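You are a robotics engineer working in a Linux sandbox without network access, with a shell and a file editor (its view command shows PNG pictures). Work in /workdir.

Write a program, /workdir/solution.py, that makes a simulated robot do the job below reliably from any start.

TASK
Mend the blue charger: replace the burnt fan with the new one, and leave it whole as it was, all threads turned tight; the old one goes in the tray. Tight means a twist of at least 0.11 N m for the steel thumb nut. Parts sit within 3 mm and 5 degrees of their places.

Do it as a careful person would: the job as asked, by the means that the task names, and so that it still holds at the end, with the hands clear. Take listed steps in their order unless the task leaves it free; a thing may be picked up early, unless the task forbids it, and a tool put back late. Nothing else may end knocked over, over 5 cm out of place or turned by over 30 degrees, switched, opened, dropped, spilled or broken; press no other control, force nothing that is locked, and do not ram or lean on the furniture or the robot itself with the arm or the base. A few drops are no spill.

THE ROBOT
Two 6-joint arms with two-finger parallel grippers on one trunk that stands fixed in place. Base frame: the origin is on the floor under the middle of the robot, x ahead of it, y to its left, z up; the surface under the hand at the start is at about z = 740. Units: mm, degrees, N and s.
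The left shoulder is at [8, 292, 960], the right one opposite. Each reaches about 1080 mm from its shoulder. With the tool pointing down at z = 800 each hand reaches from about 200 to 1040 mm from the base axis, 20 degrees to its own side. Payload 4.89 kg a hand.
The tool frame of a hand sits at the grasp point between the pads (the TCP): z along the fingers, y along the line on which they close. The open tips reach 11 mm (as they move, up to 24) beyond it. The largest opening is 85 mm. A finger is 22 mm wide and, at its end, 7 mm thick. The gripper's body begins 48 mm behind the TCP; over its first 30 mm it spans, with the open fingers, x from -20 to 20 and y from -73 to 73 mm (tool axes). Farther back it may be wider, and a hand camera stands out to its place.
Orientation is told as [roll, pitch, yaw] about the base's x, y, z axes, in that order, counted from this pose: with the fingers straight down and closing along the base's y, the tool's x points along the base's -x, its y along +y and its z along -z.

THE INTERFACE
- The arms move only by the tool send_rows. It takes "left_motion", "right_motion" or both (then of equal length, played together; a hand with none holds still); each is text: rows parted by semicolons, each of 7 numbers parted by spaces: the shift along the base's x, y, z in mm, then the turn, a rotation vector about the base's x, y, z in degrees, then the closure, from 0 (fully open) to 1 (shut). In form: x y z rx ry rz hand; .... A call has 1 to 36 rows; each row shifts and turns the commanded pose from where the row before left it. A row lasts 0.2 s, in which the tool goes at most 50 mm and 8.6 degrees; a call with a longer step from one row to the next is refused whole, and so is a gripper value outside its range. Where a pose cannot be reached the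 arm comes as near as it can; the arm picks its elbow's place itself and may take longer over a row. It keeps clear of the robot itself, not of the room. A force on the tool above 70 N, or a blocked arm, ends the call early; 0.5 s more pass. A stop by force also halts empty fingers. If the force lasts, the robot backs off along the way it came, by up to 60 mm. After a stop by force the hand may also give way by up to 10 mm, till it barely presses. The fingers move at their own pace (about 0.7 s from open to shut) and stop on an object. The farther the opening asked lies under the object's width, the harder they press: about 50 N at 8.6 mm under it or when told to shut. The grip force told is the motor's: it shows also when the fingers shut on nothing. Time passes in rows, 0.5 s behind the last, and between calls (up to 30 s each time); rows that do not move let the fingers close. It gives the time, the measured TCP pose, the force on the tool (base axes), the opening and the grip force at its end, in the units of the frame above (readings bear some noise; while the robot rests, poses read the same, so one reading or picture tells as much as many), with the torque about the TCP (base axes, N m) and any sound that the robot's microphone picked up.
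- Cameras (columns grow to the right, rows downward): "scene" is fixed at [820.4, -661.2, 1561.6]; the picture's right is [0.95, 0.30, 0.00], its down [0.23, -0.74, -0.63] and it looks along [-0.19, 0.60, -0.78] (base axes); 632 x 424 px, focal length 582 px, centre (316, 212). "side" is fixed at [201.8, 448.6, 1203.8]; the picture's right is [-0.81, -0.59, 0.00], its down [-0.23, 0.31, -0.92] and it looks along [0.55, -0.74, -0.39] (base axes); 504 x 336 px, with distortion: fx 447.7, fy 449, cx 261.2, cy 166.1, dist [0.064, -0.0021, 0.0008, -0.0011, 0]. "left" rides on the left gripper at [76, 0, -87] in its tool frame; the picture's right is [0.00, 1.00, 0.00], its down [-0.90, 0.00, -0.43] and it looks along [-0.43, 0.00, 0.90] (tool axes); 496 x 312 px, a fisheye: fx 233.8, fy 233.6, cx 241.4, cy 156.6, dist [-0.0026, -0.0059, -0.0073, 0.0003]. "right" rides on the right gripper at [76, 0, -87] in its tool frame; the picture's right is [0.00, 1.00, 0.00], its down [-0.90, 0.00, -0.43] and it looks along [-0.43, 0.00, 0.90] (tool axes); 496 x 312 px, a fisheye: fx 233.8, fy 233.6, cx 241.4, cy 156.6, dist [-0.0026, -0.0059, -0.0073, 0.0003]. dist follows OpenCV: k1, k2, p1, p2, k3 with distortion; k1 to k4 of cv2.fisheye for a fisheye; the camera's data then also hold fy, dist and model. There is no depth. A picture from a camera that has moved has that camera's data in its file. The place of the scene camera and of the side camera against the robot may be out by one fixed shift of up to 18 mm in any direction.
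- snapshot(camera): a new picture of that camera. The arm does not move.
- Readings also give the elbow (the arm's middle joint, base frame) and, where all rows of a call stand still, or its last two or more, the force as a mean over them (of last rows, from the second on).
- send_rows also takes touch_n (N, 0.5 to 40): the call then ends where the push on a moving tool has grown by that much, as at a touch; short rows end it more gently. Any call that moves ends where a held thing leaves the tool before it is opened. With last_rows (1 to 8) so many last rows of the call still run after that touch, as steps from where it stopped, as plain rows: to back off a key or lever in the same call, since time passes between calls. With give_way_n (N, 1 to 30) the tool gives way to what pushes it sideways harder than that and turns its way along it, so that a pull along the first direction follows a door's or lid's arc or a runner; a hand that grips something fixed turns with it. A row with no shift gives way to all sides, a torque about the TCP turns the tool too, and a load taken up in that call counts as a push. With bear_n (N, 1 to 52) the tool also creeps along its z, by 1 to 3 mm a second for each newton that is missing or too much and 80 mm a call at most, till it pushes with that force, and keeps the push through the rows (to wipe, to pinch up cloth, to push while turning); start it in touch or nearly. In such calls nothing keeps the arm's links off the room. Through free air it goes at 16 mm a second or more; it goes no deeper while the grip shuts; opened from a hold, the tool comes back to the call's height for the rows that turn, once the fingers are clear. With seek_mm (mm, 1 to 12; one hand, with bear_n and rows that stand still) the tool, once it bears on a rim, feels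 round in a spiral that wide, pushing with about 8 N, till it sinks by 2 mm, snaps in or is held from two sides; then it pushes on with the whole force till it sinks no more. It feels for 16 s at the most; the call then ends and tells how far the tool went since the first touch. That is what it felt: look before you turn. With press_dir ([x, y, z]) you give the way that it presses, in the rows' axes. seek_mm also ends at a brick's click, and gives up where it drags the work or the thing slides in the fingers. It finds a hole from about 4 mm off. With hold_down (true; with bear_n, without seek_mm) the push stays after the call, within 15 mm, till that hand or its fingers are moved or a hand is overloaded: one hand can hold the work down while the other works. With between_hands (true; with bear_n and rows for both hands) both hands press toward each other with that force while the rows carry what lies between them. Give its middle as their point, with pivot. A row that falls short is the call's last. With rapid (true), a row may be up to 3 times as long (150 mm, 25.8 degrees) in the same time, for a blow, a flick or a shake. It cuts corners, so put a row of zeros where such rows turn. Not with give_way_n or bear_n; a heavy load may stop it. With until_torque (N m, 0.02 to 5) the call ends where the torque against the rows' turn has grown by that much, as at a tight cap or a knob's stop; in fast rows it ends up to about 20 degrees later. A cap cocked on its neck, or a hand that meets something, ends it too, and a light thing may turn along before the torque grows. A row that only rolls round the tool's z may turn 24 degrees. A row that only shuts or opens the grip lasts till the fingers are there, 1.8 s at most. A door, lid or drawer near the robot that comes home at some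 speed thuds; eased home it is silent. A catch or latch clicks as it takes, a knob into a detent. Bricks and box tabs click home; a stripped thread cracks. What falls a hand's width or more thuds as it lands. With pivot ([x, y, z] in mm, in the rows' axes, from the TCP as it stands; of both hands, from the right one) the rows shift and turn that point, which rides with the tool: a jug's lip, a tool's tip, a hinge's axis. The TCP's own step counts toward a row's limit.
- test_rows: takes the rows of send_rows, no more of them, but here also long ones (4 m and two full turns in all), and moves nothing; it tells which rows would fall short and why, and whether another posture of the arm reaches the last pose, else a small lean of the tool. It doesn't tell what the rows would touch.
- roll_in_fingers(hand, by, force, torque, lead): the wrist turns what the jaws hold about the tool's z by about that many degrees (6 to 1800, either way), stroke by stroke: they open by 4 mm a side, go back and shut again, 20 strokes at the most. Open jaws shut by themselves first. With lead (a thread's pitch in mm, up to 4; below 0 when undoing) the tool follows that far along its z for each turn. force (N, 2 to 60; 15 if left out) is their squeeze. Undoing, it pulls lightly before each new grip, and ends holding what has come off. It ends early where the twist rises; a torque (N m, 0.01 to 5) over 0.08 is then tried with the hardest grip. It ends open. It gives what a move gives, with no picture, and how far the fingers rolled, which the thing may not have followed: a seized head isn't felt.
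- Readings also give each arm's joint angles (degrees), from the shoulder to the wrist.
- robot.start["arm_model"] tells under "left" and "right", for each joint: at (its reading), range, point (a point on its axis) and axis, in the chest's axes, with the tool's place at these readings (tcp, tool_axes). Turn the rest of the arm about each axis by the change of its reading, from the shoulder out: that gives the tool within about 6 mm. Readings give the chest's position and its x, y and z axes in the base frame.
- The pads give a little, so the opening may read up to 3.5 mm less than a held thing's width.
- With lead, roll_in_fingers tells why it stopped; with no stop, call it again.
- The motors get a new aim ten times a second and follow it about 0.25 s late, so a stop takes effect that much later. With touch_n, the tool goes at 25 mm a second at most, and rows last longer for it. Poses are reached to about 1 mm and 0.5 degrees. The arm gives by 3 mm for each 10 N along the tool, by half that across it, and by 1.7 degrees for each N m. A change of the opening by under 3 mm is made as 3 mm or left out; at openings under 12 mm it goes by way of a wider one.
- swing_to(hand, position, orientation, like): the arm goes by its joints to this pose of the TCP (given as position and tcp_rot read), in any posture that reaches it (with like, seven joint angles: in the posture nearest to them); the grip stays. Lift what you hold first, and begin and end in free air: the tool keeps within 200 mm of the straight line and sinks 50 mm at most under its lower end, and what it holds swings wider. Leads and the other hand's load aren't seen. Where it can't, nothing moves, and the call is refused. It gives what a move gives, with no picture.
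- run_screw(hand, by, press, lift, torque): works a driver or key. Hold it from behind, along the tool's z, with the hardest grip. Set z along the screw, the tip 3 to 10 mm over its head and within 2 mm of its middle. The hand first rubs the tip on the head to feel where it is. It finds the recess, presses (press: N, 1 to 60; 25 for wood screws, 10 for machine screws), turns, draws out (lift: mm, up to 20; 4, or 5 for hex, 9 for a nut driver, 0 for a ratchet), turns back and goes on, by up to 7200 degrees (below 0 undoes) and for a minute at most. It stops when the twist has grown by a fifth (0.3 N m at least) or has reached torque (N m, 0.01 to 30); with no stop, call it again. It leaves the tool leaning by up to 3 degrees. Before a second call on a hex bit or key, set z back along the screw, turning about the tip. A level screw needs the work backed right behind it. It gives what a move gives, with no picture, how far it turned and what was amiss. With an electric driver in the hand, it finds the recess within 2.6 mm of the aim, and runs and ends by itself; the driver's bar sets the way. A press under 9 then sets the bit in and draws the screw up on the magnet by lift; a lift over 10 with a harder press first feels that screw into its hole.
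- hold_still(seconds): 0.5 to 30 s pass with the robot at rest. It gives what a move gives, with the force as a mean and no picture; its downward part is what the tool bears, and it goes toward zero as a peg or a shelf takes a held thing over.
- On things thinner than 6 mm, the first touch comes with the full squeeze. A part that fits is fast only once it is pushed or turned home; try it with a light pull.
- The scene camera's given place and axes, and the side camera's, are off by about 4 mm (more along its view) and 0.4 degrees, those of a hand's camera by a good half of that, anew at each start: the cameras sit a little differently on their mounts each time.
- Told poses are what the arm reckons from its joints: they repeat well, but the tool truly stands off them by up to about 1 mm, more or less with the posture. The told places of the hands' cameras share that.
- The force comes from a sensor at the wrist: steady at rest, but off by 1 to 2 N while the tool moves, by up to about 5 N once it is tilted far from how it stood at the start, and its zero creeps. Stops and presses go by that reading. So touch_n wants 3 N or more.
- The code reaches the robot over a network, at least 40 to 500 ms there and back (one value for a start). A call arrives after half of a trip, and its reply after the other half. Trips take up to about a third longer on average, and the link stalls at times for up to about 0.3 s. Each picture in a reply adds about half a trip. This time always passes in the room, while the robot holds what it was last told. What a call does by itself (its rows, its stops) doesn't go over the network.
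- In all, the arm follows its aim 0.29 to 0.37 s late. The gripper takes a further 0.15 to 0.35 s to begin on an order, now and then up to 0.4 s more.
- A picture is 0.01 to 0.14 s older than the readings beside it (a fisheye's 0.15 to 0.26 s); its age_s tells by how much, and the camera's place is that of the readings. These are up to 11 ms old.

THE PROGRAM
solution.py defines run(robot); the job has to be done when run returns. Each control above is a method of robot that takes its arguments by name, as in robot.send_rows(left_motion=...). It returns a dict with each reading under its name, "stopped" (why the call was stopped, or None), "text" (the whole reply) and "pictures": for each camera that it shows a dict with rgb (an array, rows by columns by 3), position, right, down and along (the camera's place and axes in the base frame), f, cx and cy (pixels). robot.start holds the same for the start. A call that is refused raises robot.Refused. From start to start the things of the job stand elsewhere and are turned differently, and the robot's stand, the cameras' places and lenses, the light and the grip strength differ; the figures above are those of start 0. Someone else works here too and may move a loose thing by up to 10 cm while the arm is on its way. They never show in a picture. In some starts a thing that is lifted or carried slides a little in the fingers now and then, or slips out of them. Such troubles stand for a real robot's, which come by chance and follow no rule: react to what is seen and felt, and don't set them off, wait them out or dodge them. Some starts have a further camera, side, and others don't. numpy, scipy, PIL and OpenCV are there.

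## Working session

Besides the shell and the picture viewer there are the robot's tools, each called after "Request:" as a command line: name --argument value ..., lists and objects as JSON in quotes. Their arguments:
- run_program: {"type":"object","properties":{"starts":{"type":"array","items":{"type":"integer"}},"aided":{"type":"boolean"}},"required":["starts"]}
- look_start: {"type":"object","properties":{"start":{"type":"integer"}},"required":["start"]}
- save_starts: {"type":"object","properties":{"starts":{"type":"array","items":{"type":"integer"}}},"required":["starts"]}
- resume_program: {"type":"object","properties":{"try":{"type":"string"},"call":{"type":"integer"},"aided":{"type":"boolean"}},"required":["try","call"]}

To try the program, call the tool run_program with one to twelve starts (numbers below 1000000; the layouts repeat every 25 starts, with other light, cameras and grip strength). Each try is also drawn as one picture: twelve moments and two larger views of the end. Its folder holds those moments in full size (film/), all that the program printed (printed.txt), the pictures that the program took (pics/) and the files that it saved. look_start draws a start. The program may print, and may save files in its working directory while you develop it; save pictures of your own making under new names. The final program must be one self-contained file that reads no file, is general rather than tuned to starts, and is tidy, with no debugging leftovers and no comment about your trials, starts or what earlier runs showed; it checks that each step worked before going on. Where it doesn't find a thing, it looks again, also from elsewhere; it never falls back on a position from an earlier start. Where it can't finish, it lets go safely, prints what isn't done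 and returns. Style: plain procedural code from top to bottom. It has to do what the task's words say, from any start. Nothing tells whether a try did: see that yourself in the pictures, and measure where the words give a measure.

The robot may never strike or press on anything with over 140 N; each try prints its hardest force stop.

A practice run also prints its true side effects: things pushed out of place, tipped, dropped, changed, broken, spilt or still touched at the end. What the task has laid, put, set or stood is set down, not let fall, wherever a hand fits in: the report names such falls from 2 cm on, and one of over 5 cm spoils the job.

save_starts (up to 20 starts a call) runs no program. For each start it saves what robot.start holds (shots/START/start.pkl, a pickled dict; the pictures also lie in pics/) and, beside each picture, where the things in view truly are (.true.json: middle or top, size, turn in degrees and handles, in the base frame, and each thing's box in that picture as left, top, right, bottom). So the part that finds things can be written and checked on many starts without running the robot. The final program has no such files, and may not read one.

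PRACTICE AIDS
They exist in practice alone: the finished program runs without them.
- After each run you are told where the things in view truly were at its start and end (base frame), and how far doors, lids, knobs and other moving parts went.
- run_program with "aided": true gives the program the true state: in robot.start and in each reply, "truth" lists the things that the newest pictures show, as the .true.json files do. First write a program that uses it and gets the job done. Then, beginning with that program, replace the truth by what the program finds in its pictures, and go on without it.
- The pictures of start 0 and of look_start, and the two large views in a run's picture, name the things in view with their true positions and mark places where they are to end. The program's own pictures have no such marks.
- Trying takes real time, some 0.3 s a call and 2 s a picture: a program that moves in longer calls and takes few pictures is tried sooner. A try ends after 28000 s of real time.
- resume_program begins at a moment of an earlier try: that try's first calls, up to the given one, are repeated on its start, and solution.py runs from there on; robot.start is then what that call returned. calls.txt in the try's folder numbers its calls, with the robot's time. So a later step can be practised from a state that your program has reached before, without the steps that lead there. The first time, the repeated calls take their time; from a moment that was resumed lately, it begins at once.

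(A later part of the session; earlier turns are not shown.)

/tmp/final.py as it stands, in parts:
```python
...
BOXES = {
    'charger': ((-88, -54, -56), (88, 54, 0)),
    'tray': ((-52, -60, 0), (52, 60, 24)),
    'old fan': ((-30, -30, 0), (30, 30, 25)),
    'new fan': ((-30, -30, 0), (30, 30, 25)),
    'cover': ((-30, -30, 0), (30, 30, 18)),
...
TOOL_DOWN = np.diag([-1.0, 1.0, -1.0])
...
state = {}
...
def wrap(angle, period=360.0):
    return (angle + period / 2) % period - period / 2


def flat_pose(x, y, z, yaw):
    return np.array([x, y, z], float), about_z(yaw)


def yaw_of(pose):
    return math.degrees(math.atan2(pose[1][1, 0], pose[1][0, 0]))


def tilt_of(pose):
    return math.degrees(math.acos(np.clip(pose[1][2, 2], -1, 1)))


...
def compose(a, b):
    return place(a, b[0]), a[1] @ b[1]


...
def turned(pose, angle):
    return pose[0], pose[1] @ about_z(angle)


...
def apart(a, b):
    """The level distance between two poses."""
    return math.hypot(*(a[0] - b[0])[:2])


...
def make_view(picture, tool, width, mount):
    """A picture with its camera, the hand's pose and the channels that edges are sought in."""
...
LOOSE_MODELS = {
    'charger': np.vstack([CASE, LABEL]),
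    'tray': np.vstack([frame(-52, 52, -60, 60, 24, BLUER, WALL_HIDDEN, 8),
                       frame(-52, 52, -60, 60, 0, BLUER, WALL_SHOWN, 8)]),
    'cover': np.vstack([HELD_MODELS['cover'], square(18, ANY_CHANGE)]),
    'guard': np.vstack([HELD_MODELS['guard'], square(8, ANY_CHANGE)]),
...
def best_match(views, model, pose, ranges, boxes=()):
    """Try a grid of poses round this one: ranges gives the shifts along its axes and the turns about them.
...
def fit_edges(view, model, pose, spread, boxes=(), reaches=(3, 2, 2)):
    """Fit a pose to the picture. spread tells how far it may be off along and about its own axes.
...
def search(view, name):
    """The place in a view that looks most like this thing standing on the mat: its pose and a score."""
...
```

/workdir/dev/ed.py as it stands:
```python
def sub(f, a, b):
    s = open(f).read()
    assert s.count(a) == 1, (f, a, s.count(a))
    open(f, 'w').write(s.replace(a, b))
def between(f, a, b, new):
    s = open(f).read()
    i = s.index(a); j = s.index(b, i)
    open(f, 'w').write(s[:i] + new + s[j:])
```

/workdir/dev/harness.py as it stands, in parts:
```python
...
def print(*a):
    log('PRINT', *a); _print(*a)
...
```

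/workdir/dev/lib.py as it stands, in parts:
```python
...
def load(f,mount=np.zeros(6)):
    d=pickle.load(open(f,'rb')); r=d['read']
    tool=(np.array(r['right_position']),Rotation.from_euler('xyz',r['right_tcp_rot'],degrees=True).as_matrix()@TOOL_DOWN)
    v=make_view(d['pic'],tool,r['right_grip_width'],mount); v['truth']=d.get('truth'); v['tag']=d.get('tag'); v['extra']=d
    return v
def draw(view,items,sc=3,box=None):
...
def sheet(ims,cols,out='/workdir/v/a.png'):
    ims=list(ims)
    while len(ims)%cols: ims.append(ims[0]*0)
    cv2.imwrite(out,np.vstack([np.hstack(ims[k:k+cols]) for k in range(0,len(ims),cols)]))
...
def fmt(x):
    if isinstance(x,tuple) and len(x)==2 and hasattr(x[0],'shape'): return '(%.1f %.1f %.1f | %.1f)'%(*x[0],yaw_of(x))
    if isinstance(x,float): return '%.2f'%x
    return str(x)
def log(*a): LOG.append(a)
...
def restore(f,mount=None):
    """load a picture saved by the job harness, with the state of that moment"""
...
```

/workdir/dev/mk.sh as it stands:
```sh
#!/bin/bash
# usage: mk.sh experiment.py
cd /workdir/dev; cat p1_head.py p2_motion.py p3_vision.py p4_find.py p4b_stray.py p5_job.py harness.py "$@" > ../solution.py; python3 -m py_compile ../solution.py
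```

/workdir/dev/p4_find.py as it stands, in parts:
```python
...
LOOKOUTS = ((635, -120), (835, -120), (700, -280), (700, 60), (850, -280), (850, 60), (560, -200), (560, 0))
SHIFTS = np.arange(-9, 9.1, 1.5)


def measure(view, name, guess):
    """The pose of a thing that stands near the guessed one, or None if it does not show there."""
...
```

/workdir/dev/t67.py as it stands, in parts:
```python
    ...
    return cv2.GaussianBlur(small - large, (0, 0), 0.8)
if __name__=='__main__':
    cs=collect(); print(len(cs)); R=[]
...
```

View /workdir/v/a.png

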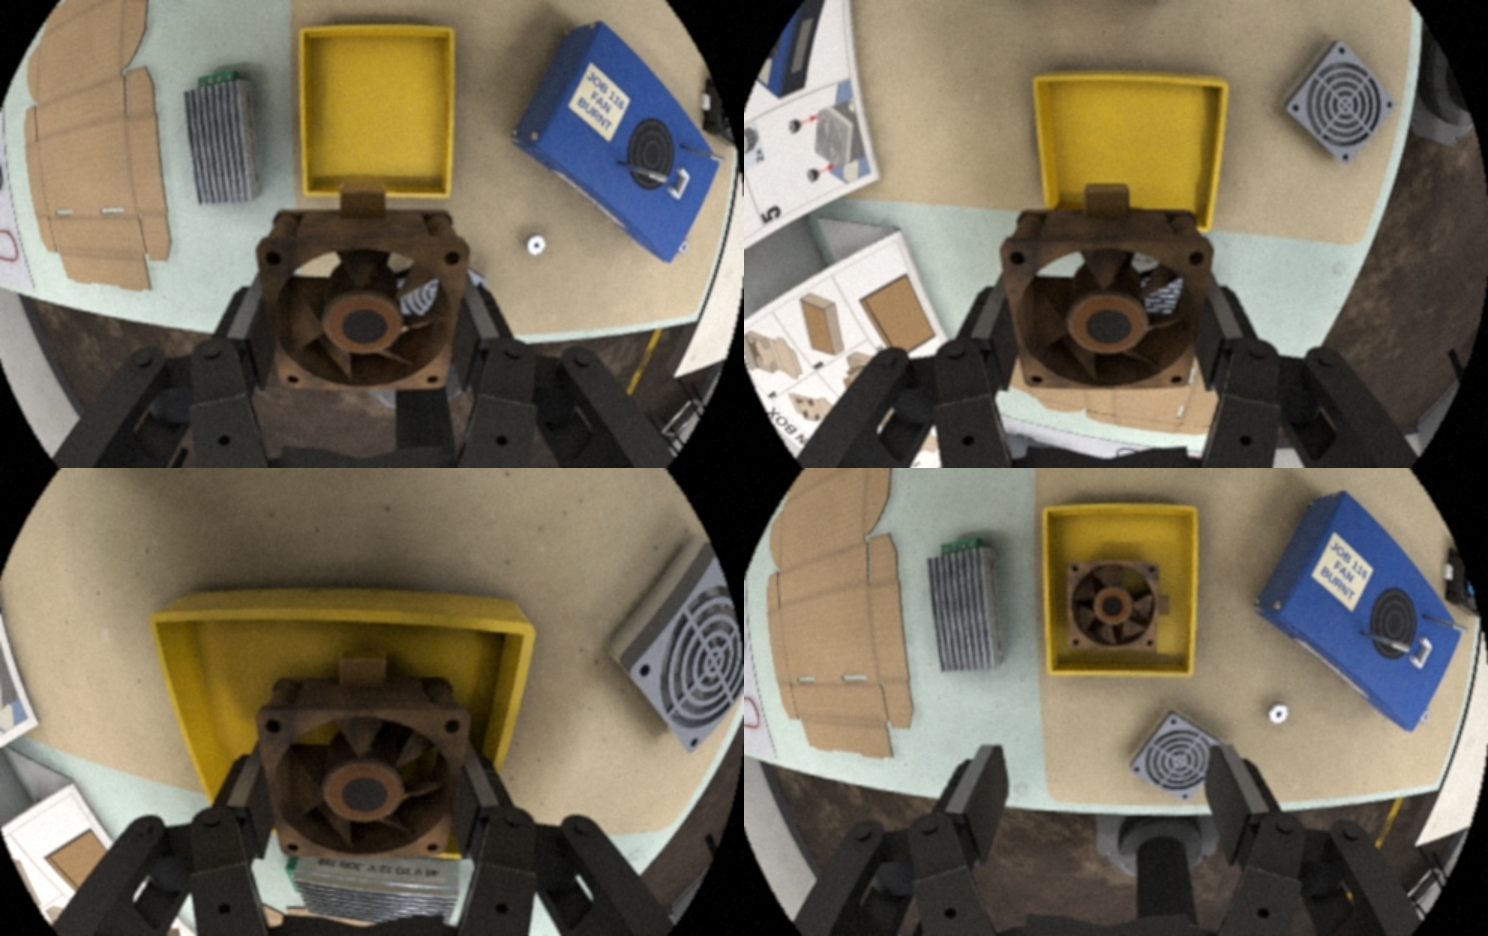

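```bash
cd /workdir/dev; cat > t71.py <<'E'
from lib import *
import json,sys
from PIL import Image
def rawview(folder,n,width=85,mount=np.zeros(6)):
    p=json.load(open('%s/pics/%03d_right.json'%(folder,n))); p['rgb']=np.array(Image.open('%s/pics/%03d_right.png'%(folder,n)).convert('RGB'))
    A=Rotation.from_matrix(np.array([p['right'],p['down'],p['along']]).T).as_matrix()
    C=Rotation.from_matrix(np.array([[0,1,0],[-0.9026,0,-0.4305],[-0.4305,0,0.9026]]).T).as_matrix()
    T=A@C.T; pos=np.array(p['position'])-T@[76,0,-87]
    state['hand']=(pos,T@TOOL_DOWN)
    return make_view(p,(pos,T),width,mount)
if __name__=='__main__':
  F='/workdir/runs/049_start611'
  ims=[]
  for n,w in ((181,58),(183,58),(185,58),(190,58),(194,72),(196,72),(406,28)):
    v=rawview(F,n,w)
    if w==58:
        low,high=BOXES['old fan']; v['boxes'].append((compose(state['hand'],flat_pose(0,0,-22,0)),np.subtract(low,(4,1,5)),np.add(high,(4,1,1))))
    out=[]
    for gx in (845,852,860,868):
        g=flat_pose(gx,140,742,90); p=measure(v,'tray',g); out.append(fmt(p))
    print(n,fmt(state['hand']),'%.1f'%tilt_of(state['hand']),out)
    ims.append(draw(v,[(LOOSE_MODELS['tray'],flat_pose(860,140,742,90),[])],sc=2))
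  sheet(ims[:2]+ims[3:5],2)
E
python3 t71.py; sed -n '/^def measure(/,/^def viewpoint/p' p4_find.py
```

```text
181 (793.6 139.8 913.9 | 179.6) 6.3 ['(849.4 139.7 742.0 | 90.2)', '(862.7 139.8 742.0 | 90.1)', '(862.7 139.8 742.0 | 90.2)', '(862.7 139.8 742.0 | 90.2)']
183 (794.6 139.8 913.5 | 179.6) 6.3 ['(850.0 140.1 742.0 | 90.2)', '(862.9 140.2 742.0 | 90.1)', '(862.9 140.2 742.0 | 90.1)', '(862.9 140.2 742.0 | 90.2)']
185 (842.8 142.3 903.4 | 90.9) 14.8 ['None', '(858.7 137.5 742.0 | 90.4)', '(858.7 137.6 742.0 | 90.4)', '(858.7 137.6 742.0 | 90.4)']
190 (842.1 142.5 777.4 | 90.7) 12.3 ['None', '(857.2 136.2 742.0 | 90.1)', '(857.2 136.2 742.0 | 90.1)', '(857.3 136.2 742.0 | 90.1)']
194 (794.7 140.1 913.5 | 180.0) 6.1 ['(854.8 140.1 742.0 | 90.7)', '(854.8 140.1 742.0 | 90.7)', '(854.8 140.1 742.0 | 90.7)', 'None']
196 (795.2 144.0 913.6 | -179.6) 6.8 ['(855.0 139.9 742.0 | 90.7)', '(855.0 139.9 742.0 | 90.7)', '(855.0 139.9 742.0 | 90.7)', 'None']
406 (851.8 88.6 913.8 | -88.8) 10.0 ['(850.6 143.4 742.0 | 90.6)', '(850.6 143.4 742.0 | 90.6)', '(850.6 143.4 742.0 | 90.6)', 'None']
def measure(view, name, guess):
    """The pose of a thing that stands near the guessed one, or None if it does not show there."""
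    model = LOOSE_MODELS[kind(name)]
    boxes = stack_boxes(guess) if name == 'charger' else []
    twists = 0 if kind(name) == 'nut' else range(-45, 45, 3) if 'fan' in name else np.arange(-6, 6.1, 1.5)
    ranges = [SHIFTS, SHIFTS, 0, 0, 0, twists]
    pose, score = best_match([view], model, guess, ranges, boxes)
    if name == 'tray':
        crosswise = best_match([view], model, turned(guess, 90), ranges)
        pose, score = max((pose, score), crosswise, key=lambda match: match[1])
    if name == 'charger' and len(in_sight(view, LABEL, pose, boxes)) > 30:
        if best_match([view], LABEL, pose, [SHIFTS[4:-4], SHIFTS[4:-4], 0, 0, 0, 0], boxes)[1] < 0.55:
            pose, score = best_match([view], model, turned(guess, 180), ranges, boxes)
    pose, share = fit_edges(view, model, pose, [2, 2, 0, 0, 0, 0 if kind(name) == 'nut' else 2], boxes)
    log('measure', name, pose, score, share)
    return pose if score > 0.68 and share > 0.3 else None


def viewpoint(name, yaw=None):
```

View /workdir/v/a.png

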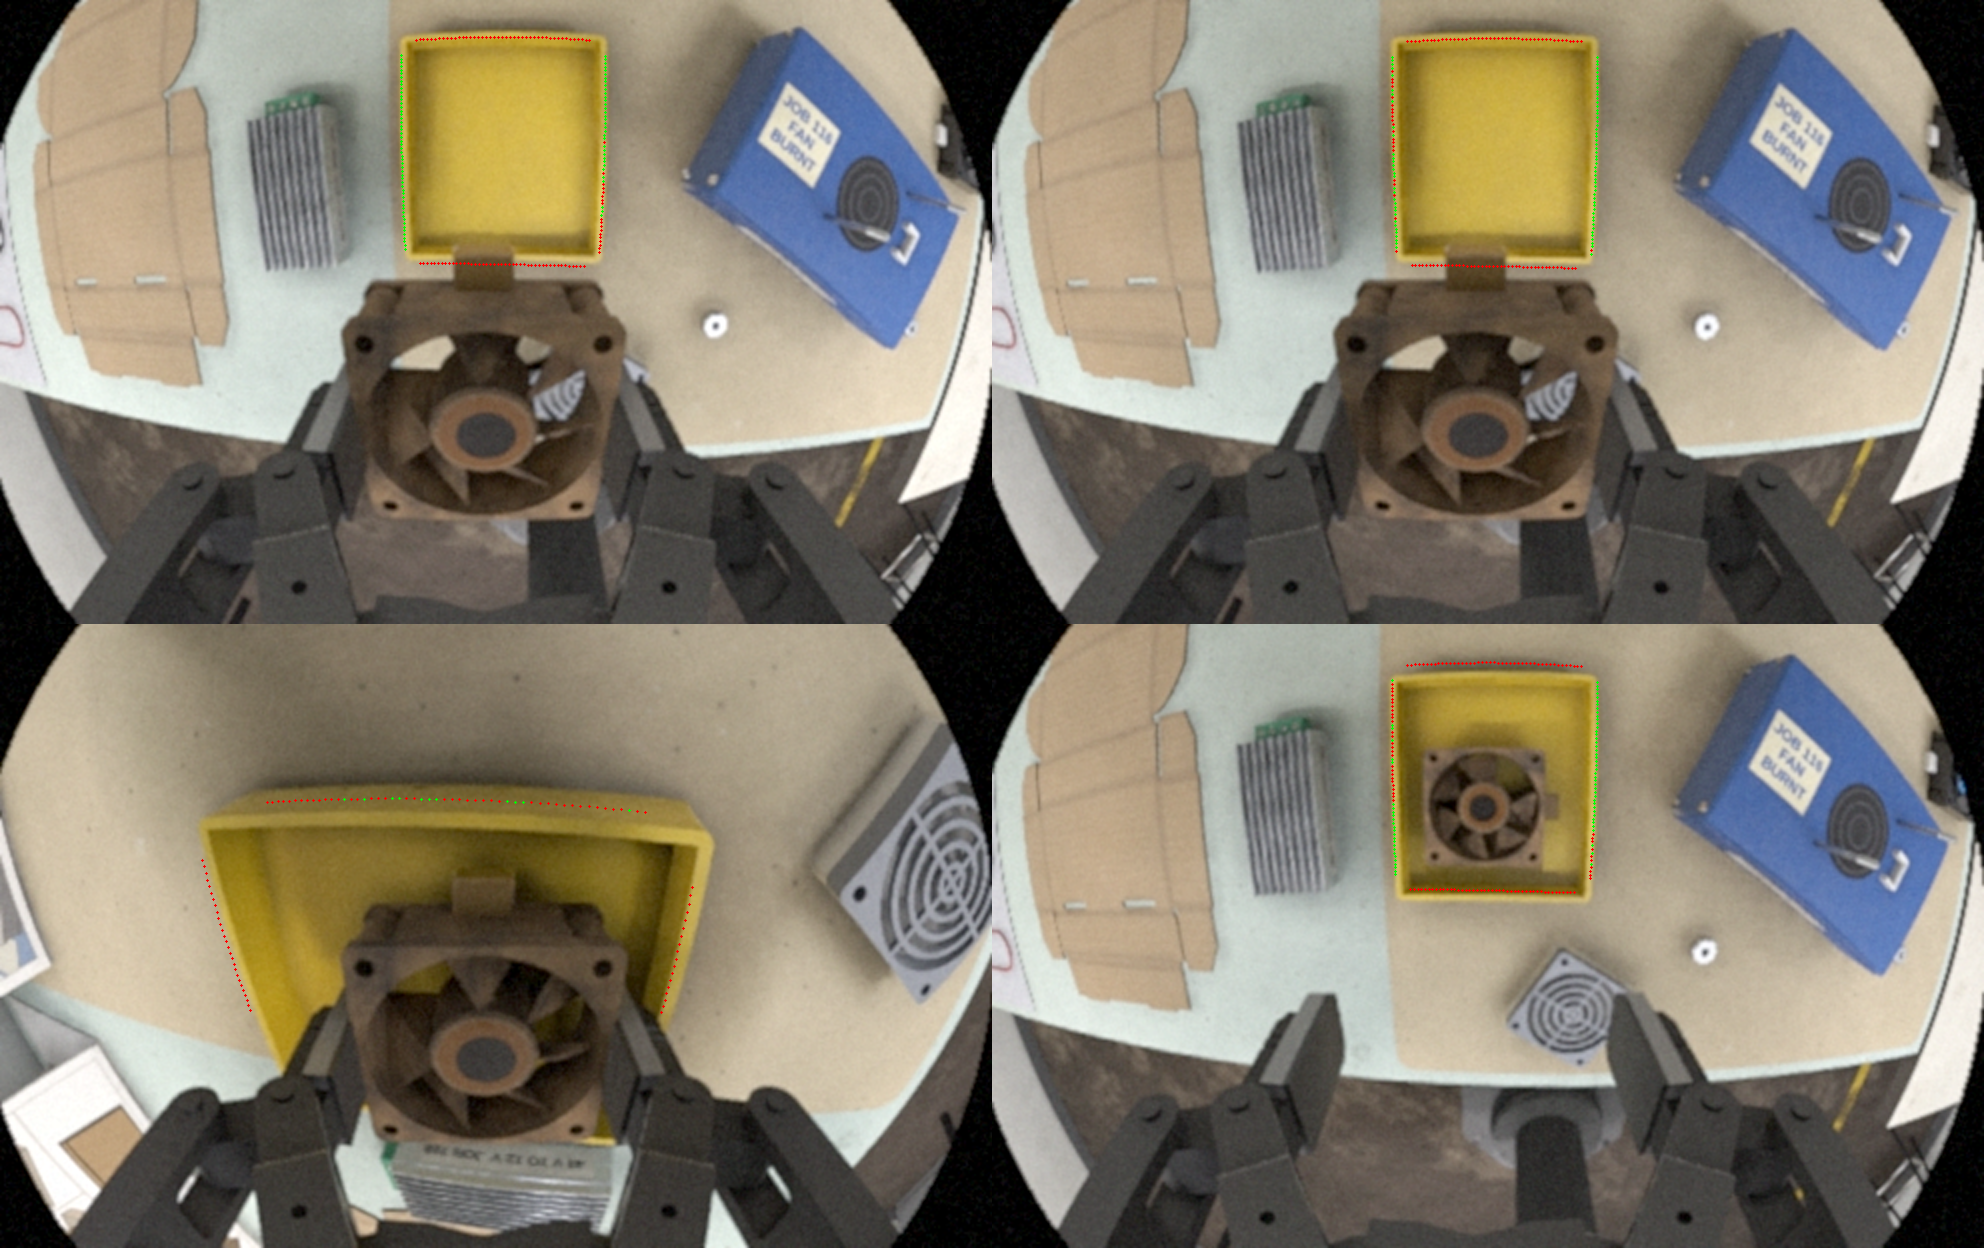

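```bash
cd /workdir/dev; cat > t72.py <<'E'
from lib import *
import re,time
from t71 import rawview
cases=[]
for d in sorted(glob.glob('/workdir/runs/047_start*'))+sorted(glob.glob('/workdir/runs/045_start*')):
    L=[l for l in open(d+'/log.txt') if 'measure tray' in l]
    if len(L)<2: continue
    m=re.search(r' p(\d+) measure tray \((\S+) (\S+) \S+ \| (\S+)\)',L[-1]); true=flat_pose(float(m[2]),float(m[3]),742,float(m[4]))
    m=re.search(r' p(\d+) measure',L[0]); cases.append((glob.glob(d+'/%03d_*.pkl'%int(m[1]))[0],true))
def meas(view,guess,k,model):
    S=np.arange(-9*k,9.1*k,1.5)
    ranges=[S,S,0,0,0,np.arange(-6,6.1,1.5)]
    pose,score=max((best_match([view],model,turned(guess,a),ranges) for a in (0,90)),key=lambda m:m[1])
    pose,share=fit_edges(view,model,pose,[2,2,0,0,0,2])
    return pose,score,share
rng=np.random.default_rng(0)
for k in (1,2):
  res=[];t=time.time()
  for f,true in cases:
    v=restore(f)
    for dx,dy,a in ((15,0,0),(-15,0,90),(0,15,90),(0,-15,0),(0,0,90),(24,0,0),(-24,0,0)):
        p,s,sh=meas(v,flat_pose(true[0][0]+dx,true[0][1]+dy,742,yaw_of(true)+a),k,LOOSE_MODELS['tray'])
        res.append((apart(p,true),abs(wrap(yaw_of(p)-yaw_of(true),180)),s,sh))
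  r=np.array(res); good=(r[:,0]<3)&(r[:,1]<3); acc=(r[:,2]>0.68)&(r[:,3]>0.3)
  print(k,len(r),'good',good.sum(),'min score',r[good,2].min(),np.percentile(r[good,2],[5,50]),'false acc',(acc&~good).sum(),np.sort(r[acc&~good,2])[::-1][:12],'t',(time.time()-t)/len(r))
E
python3 t72.py
```

```text
1 168 good 24 min score 0.860709547996521 [0.89 0.94] false acc 48 [0.92 0.89 0.88 0.88 0.88 0.87 0.87 0.87 0.86 0.86 0.85 0.85] t 0.282355173712685
2 168 good 120 min score 0.8503122925758362 [0.86 0.94] false acc 21 [0.86 0.84 0.83 0.83 0.83 0.83 0.83 0.82 0.82 0.82 0.81 0.8 ] t 0.9696496228377024
```

```bash
cd /workdir/dev; cat > t73.py <<'E'
from lib import *
import re,time
cases=[]
for d in sorted(glob.glob('/workdir/runs/04[357]_start*')):
    L=[l for l in open(d+'/log.txt') if 'measure tray' in l]
    if len(L)<2: continue
    m=re.search(r' p(\d+) measure tray \((\S+) (\S+) \S+ \| (\S+)\)',L[-1]); true=flat_pose(float(m[2]),float(m[3]),742,float(m[4]))
    for l in L:
        m=re.search(r' p(\d+) measure',l); cases.append((glob.glob(d+'/%03d_*.pkl'%int(m[1]))[0],true))
for f,true in cases:
    v=restore(f); g=state['things']['tray']
    p,s=search(v,'tray'); q=measure(v,'tray',p)
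    print(f[14:32],state['held'],'guess %.1f %.0f'%(apart(g,true),wrap(yaw_of(g)-yaw_of(true),180)),'search %.1f %.0f %.2f'%(apart(p,true),wrap(yaw_of(p)-yaw_of(true),180),s),'meas', q and '%.1f %.1f'%(apart(q,true),wrap(yaw_of(q)-yaw_of(true),180)))
E
python3 t73.py | awk '/old fan/ || $(NF-1)>1.5' 
```

```text
043_start501/025_c old fan guess 5.2 0 search 0.5 0 0.62 meas 0.2 -0.0
043_start502/025_c old fan guess 11.3 0 search 2.8 0 0.56 meas 0.3 -0.1
043_start503/025_c old fan guess 4.5 0 search 3.3 0 0.60 meas 0.2 0.1
043_start504/025_c old fan guess 2.0 0 search 2.4 0 0.57 meas 0.2 -0.0
043_start505/025_c old fan guess 11.9 90 search 1.2 -0 0.62 meas 0.3 -0.1
043_start505/026_c old fan guess 0.3 -0 search 6.0 -0 0.61 meas 0.3 -0.0
043_start506/025_c old fan guess 4.3 0 search 3.6 0 0.57 meas 0.3 -0.0
043_start507/025_c old fan guess 5.7 0 search 0.5 0 0.64 meas 0.3 0.0
043_start508/025_c old fan guess 7.4 0 search 1.9 0 0.61 meas 0.8 -0.1
043_start509/025_c old fan guess 0.7 0 search 1.8 0 0.66 meas 0.9 -0.0
043_start510/025_c old fan guess 14.4 -90 search 2.7 0 0.62 meas 0.6 0.0
043_start510/026_c old fan guess 2.7 0 search 0.6 0 0.59 meas 0.4 -0.0
043_start511/025_c old fan guess 7.8 0 search 14.3 -90 0.60 meas None
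043_start512/025_c old fan guess 6.5 0 search 2.7 0 0.59 meas 0.6 0.1
045_start513/025_c old fan guess 3.5 0 search 1.3 0 0.59 meas 0.8 0.1
045_start514/025_c old fan guess 7.7 -0 search 2.7 -0 0.69 meas 0.3 -0.1
045_start515/025_c old fan guess 8.9 0 search 3.2 0 0.57 meas 0.6 -0.0
045_start516/025_c old fan guess 9.6 -90 search 0.6 0 0.64 meas 0.4 0.3
045_start516/026_c old fan guess 0.4 0 search 0.6 0 0.63 meas 0.8 0.2
045_start517/110_c old fan guess 7.1 2 search 2.6 2 0.63 meas 0.2 0.2
045_start518/025_c old fan guess 4.6 -0 search 1.1 -0 0.59 meas 0.4 0.0
045_start519/025_c old fan guess 3.6 -5 search 1.7 -0 0.60 meas 0.3 -0.1
045_start520/025_c old fan guess 7.9 0 search 0.3 0 0.61 meas 0.2 0.0
045_start521/025_c old fan guess 2.9 0 search 0.7 0 0.64 meas 0.8 0.0
045_start522/025_c old fan guess 12.3 -89 search 3.0 1 0.68 meas 1.1 0.2
045_start522/026_c old fan guess 3.0 1 search 1.4 1 0.67 meas 0.6 0.1
045_start523/025_c old fan guess 5.3 -0 search 0.4 -0 0.61 meas 0.2 0.0
045_start524/025_c old fan guess 5.4 -0 search 1.4 -0 0.61 meas 0.3 0.0
047_start525/025_c old fan guess 5.3 -0 search 0.6 -0 0.60 meas 0.5 0.1
047_start526/074_c old fan guess 4.6 0 search 2.7 0 0.69 meas 0.6 0.1
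047_start527/025_c old fan guess 10.5 -0 search 3.1 -0 0.67 meas 0.5 -0.2
047_start527/026_c old fan guess 11.3 90 search 0.9 -0 0.68 meas 0.5 -0.1
047_start527/027_c old fan guess 0.5 -0 search 0.9 -0 0.67 meas 0.3 -0.2
047_start528/025_c old fan guess 5.3 0 search 3.2 0 0.56 meas 0.3 -0.1
047_start529/025_c old fan guess 2.3 0 search 4.0 0 0.60 meas 0.4 0.0
047_start530/025_c old fan guess 9.8 -0 search 5.6 -0 0.59 meas 0.3 0.0
047_start531/025_c old fan guess 2.2 0 search 3.8 0 0.51 meas 0.4 -0.0
047_start532/025_c old fan guess 4.1 0 search 0.9 0 0.63 meas 0.6 -0.1
047_start533/025_c old fan guess 4.7 0 search 0.8 0 0.63 meas 0.3 -0.1
047_start534/025_c old fan guess 4.7 0 search 1.1 0 0.65 meas 0.4 0.1
047_start535/025_c old fan guess 8.9 0 search 0.3 0 0.60 meas 0.3 0.0
047_start536/025_c old fan guess 6.7 -0 search 10.8 90 0.59 meas 0.8 -0.0
```

```bash
cd /workdir/dev; cp /workdir/solution.py bak/final_049.py; python3 - <<'E'
from ed import *
sub('p4_find.py',"""    ranges = [SHIFTS, SHIFTS, 0, 0, 0, twists]
    pose, score = best_match([view], model, guess, ranges, boxes)
""","""    shifts = np.arange(-21, 21.1, 1.5) if name == 'tray' else np.arange(-9, 9.1, 1.5)
    ranges, near = [shifts, shifts, 0, 0, 0, twists], np.arange(-3, 3.1, 1.5)
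    pose, score = best_match([view], model, guess, ranges, boxes)
""")
sub('p4_find.py',"[SHIFTS[4:-4], SHIFTS[4:-4], 0, 0, 0, 0]","[near, near, 0, 0, 0, 0]")
sub('p4_find.py',"SHIFTS = np.arange(-9, 9.1, 1.5)\n","")
E
grep -n SHIFTS p*.py; python3 t71.py; python3 t73.py | awk '/511|536|527/ || $(NF-1)>1.5'
cat > /tmp/cfg.py <<'E'
SEED, KINDS, LIMIT, CHANCE, ROUNDS = 5, [('nut',)], 1, 0.75, 12
_end_grips = end_grips
_ends = [0]
def end_grips(name, pose):
    ways = _end_grips(name, pose)
    if ways and not _ends[0]:
        _ends[0] += 1
        log('CHAOS end grip forced', len(ways))
        return [(h, g, q + 120) for h, g, q in ways]
    return ways
E
./mk.sh chaos.py /tmp/cfg.py; sed -n '/^def end_grips/,/^# ---.*putting/p' p5_job.py
```

```text
181 (793.6 139.8 913.9 | 179.6) 6.3 ['(862.7 139.8 742.0 | 90.2)', '(862.7 139.8 742.0 | 90.1)', '(862.7 139.8 742.0 | 90.2)', '(862.7 139.8 742.0 | 90.2)']
183 (794.6 139.8 913.5 | 179.6) 6.3 ['(862.9 140.2 742.0 | 90.1)', '(862.9 140.2 742.0 | 90.2)', '(862.9 140.2 742.0 | 90.1)', '(862.9 140.2 742.0 | 90.2)']
185 (842.8 142.3 903.4 | 90.9) 14.8 ['(858.7 137.6 742.0 | 90.4)', '(858.7 137.5 742.0 | 90.4)', '(858.7 137.6 742.0 | 90.4)', '(858.7 137.6 742.0 | 90.4)']
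190 (842.1 142.5 777.4 | 90.7) 12.3 ['(857.3 136.2 742.0 | 90.1)', '(857.2 136.2 742.0 | 90.1)', '(857.2 136.2 742.0 | 90.1)', '(857.2 136.2 742.0 | 90.1)']
194 (794.7 140.1 913.5 | 180.0) 6.1 ['(854.8 140.1 742.0 | 90.7)', '(854.8 140.1 742.0 | 90.7)', '(854.8 140.1 742.0 | 90.7)', '(854.8 140.1 742.0 | 90.7)']
196 (795.2 144.0 913.6 | -179.6) 6.8 ['(855.0 139.9 742.0 | 90.7)', '(855.0 139.9 742.0 | 90.7)', '(855.0 139.9 742.0 | 90.7)', '(855.0 139.9 742.0 | 90.7)']
406 (851.8 88.6 913.8 | -88.8) 10.0 ['(850.6 143.4 742.0 | 90.6)', '(850.6 143.4 742.0 | 90.6)', '(850.6 143.4 742.0 | 90.6)', '(850.6 143.4 742.0 | 90.6)']
043_start511/025_c old fan guess 7.8 0 search 14.3 -90 0.60 meas 0.4 0.1
043_start511/028_c None guess 0.4 0 search 0.9 0 0.39 meas 0.3 0.1
043_start511/086_c None guess 0.3 0 search 2.8 0 0.42 meas 0.1 0.0
047_start527/025_c old fan guess 10.5 -0 search 3.1 -0 0.67 meas 0.5 -0.2
047_start527/026_c old fan guess 11.3 90 search 0.9 -0 0.68 meas 0.5 -0.1
047_start527/027_c old fan guess 0.5 -0 search 0.9 -0 0.67 meas 0.3 -0.2
047_start527/030_c None guess 0.3 -0 search 0.9 -0 0.41 meas 0.4 -0.1
047_start527/190_c None guess 0.4 -0 search 3.1 -0 0.41 meas 0.1 -0.0
047_start536/025_c old fan guess 6.7 -0 search 10.8 90 0.59 meas 0.8 0.0
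047_start536/028_c None guess 0.8 -0 search 1.1 -0 0.40 meas 1.3 -0.1
047_start536/069_c None guess 1.3 -0 search 2.9 -0 0.41 meas 0.1 0.0
def end_grips(name, pose):
    """Ways to grip a lying nut by its ends, as if it stood. They serve only to get it away from a wall."""
    if name not in STUDS or abs(tilt_of(pose) - 90) > 1:
        return []
    x, y, _ = pose[1][:, 2]
    standing = flat_pose(*place(pose, [0, 0, 7])[:2], lowest(name, pose), math.degrees(math.atan2(y, x)))
    return [(hand, grip, quality - 60) for hand, grip, quality in any_grips(name, standing, (90, 270))]


def fetch(robot, name):
    """Pick up a part that lies amiss, in a grip that brings it nearer to upright. A grip that failed counts less."""
    def worth(way):
        tried = sum(apart(way[0], hand) < 12 and np.linalg.norm(turn_of(way[0][1] @ hand[1].T)) < 25
                    for hand in state['tried'])
        return way[2] + merit(way[0], open_width(name), name) - 20 * tried

    pose = state['things'][name]
    ways = [*any_grips(name, pose, range(0, 360, 30 if name in STUDS else 90)), *end_grips(name, pose)]
    if not ways:
        raise Failed('the %s offers no grip' % name)
    hand, grip, _ = max(ways, key=worth)
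    log('fetch', name, hand, tilt_of(hand), grip, stance(grip), _, clearance(hand, open_width(name), name))
    state['tried'].append(hand)
    above = place(pose, corners(name))[:, 2].max() + 32 - hand[0][2]
    while clearance(within_reach(raised(hand, above)), open_width(name), name) < 12:
        above += 5
    set_fingers(robot, open_width(name))
    travel(robot, raised(hand, above + 10))
    grasp(robot, name, hand, above)
    hold(name, grip)
    draw_up(robot, 25)


# ---------------------------------------------------------------- putting down
```

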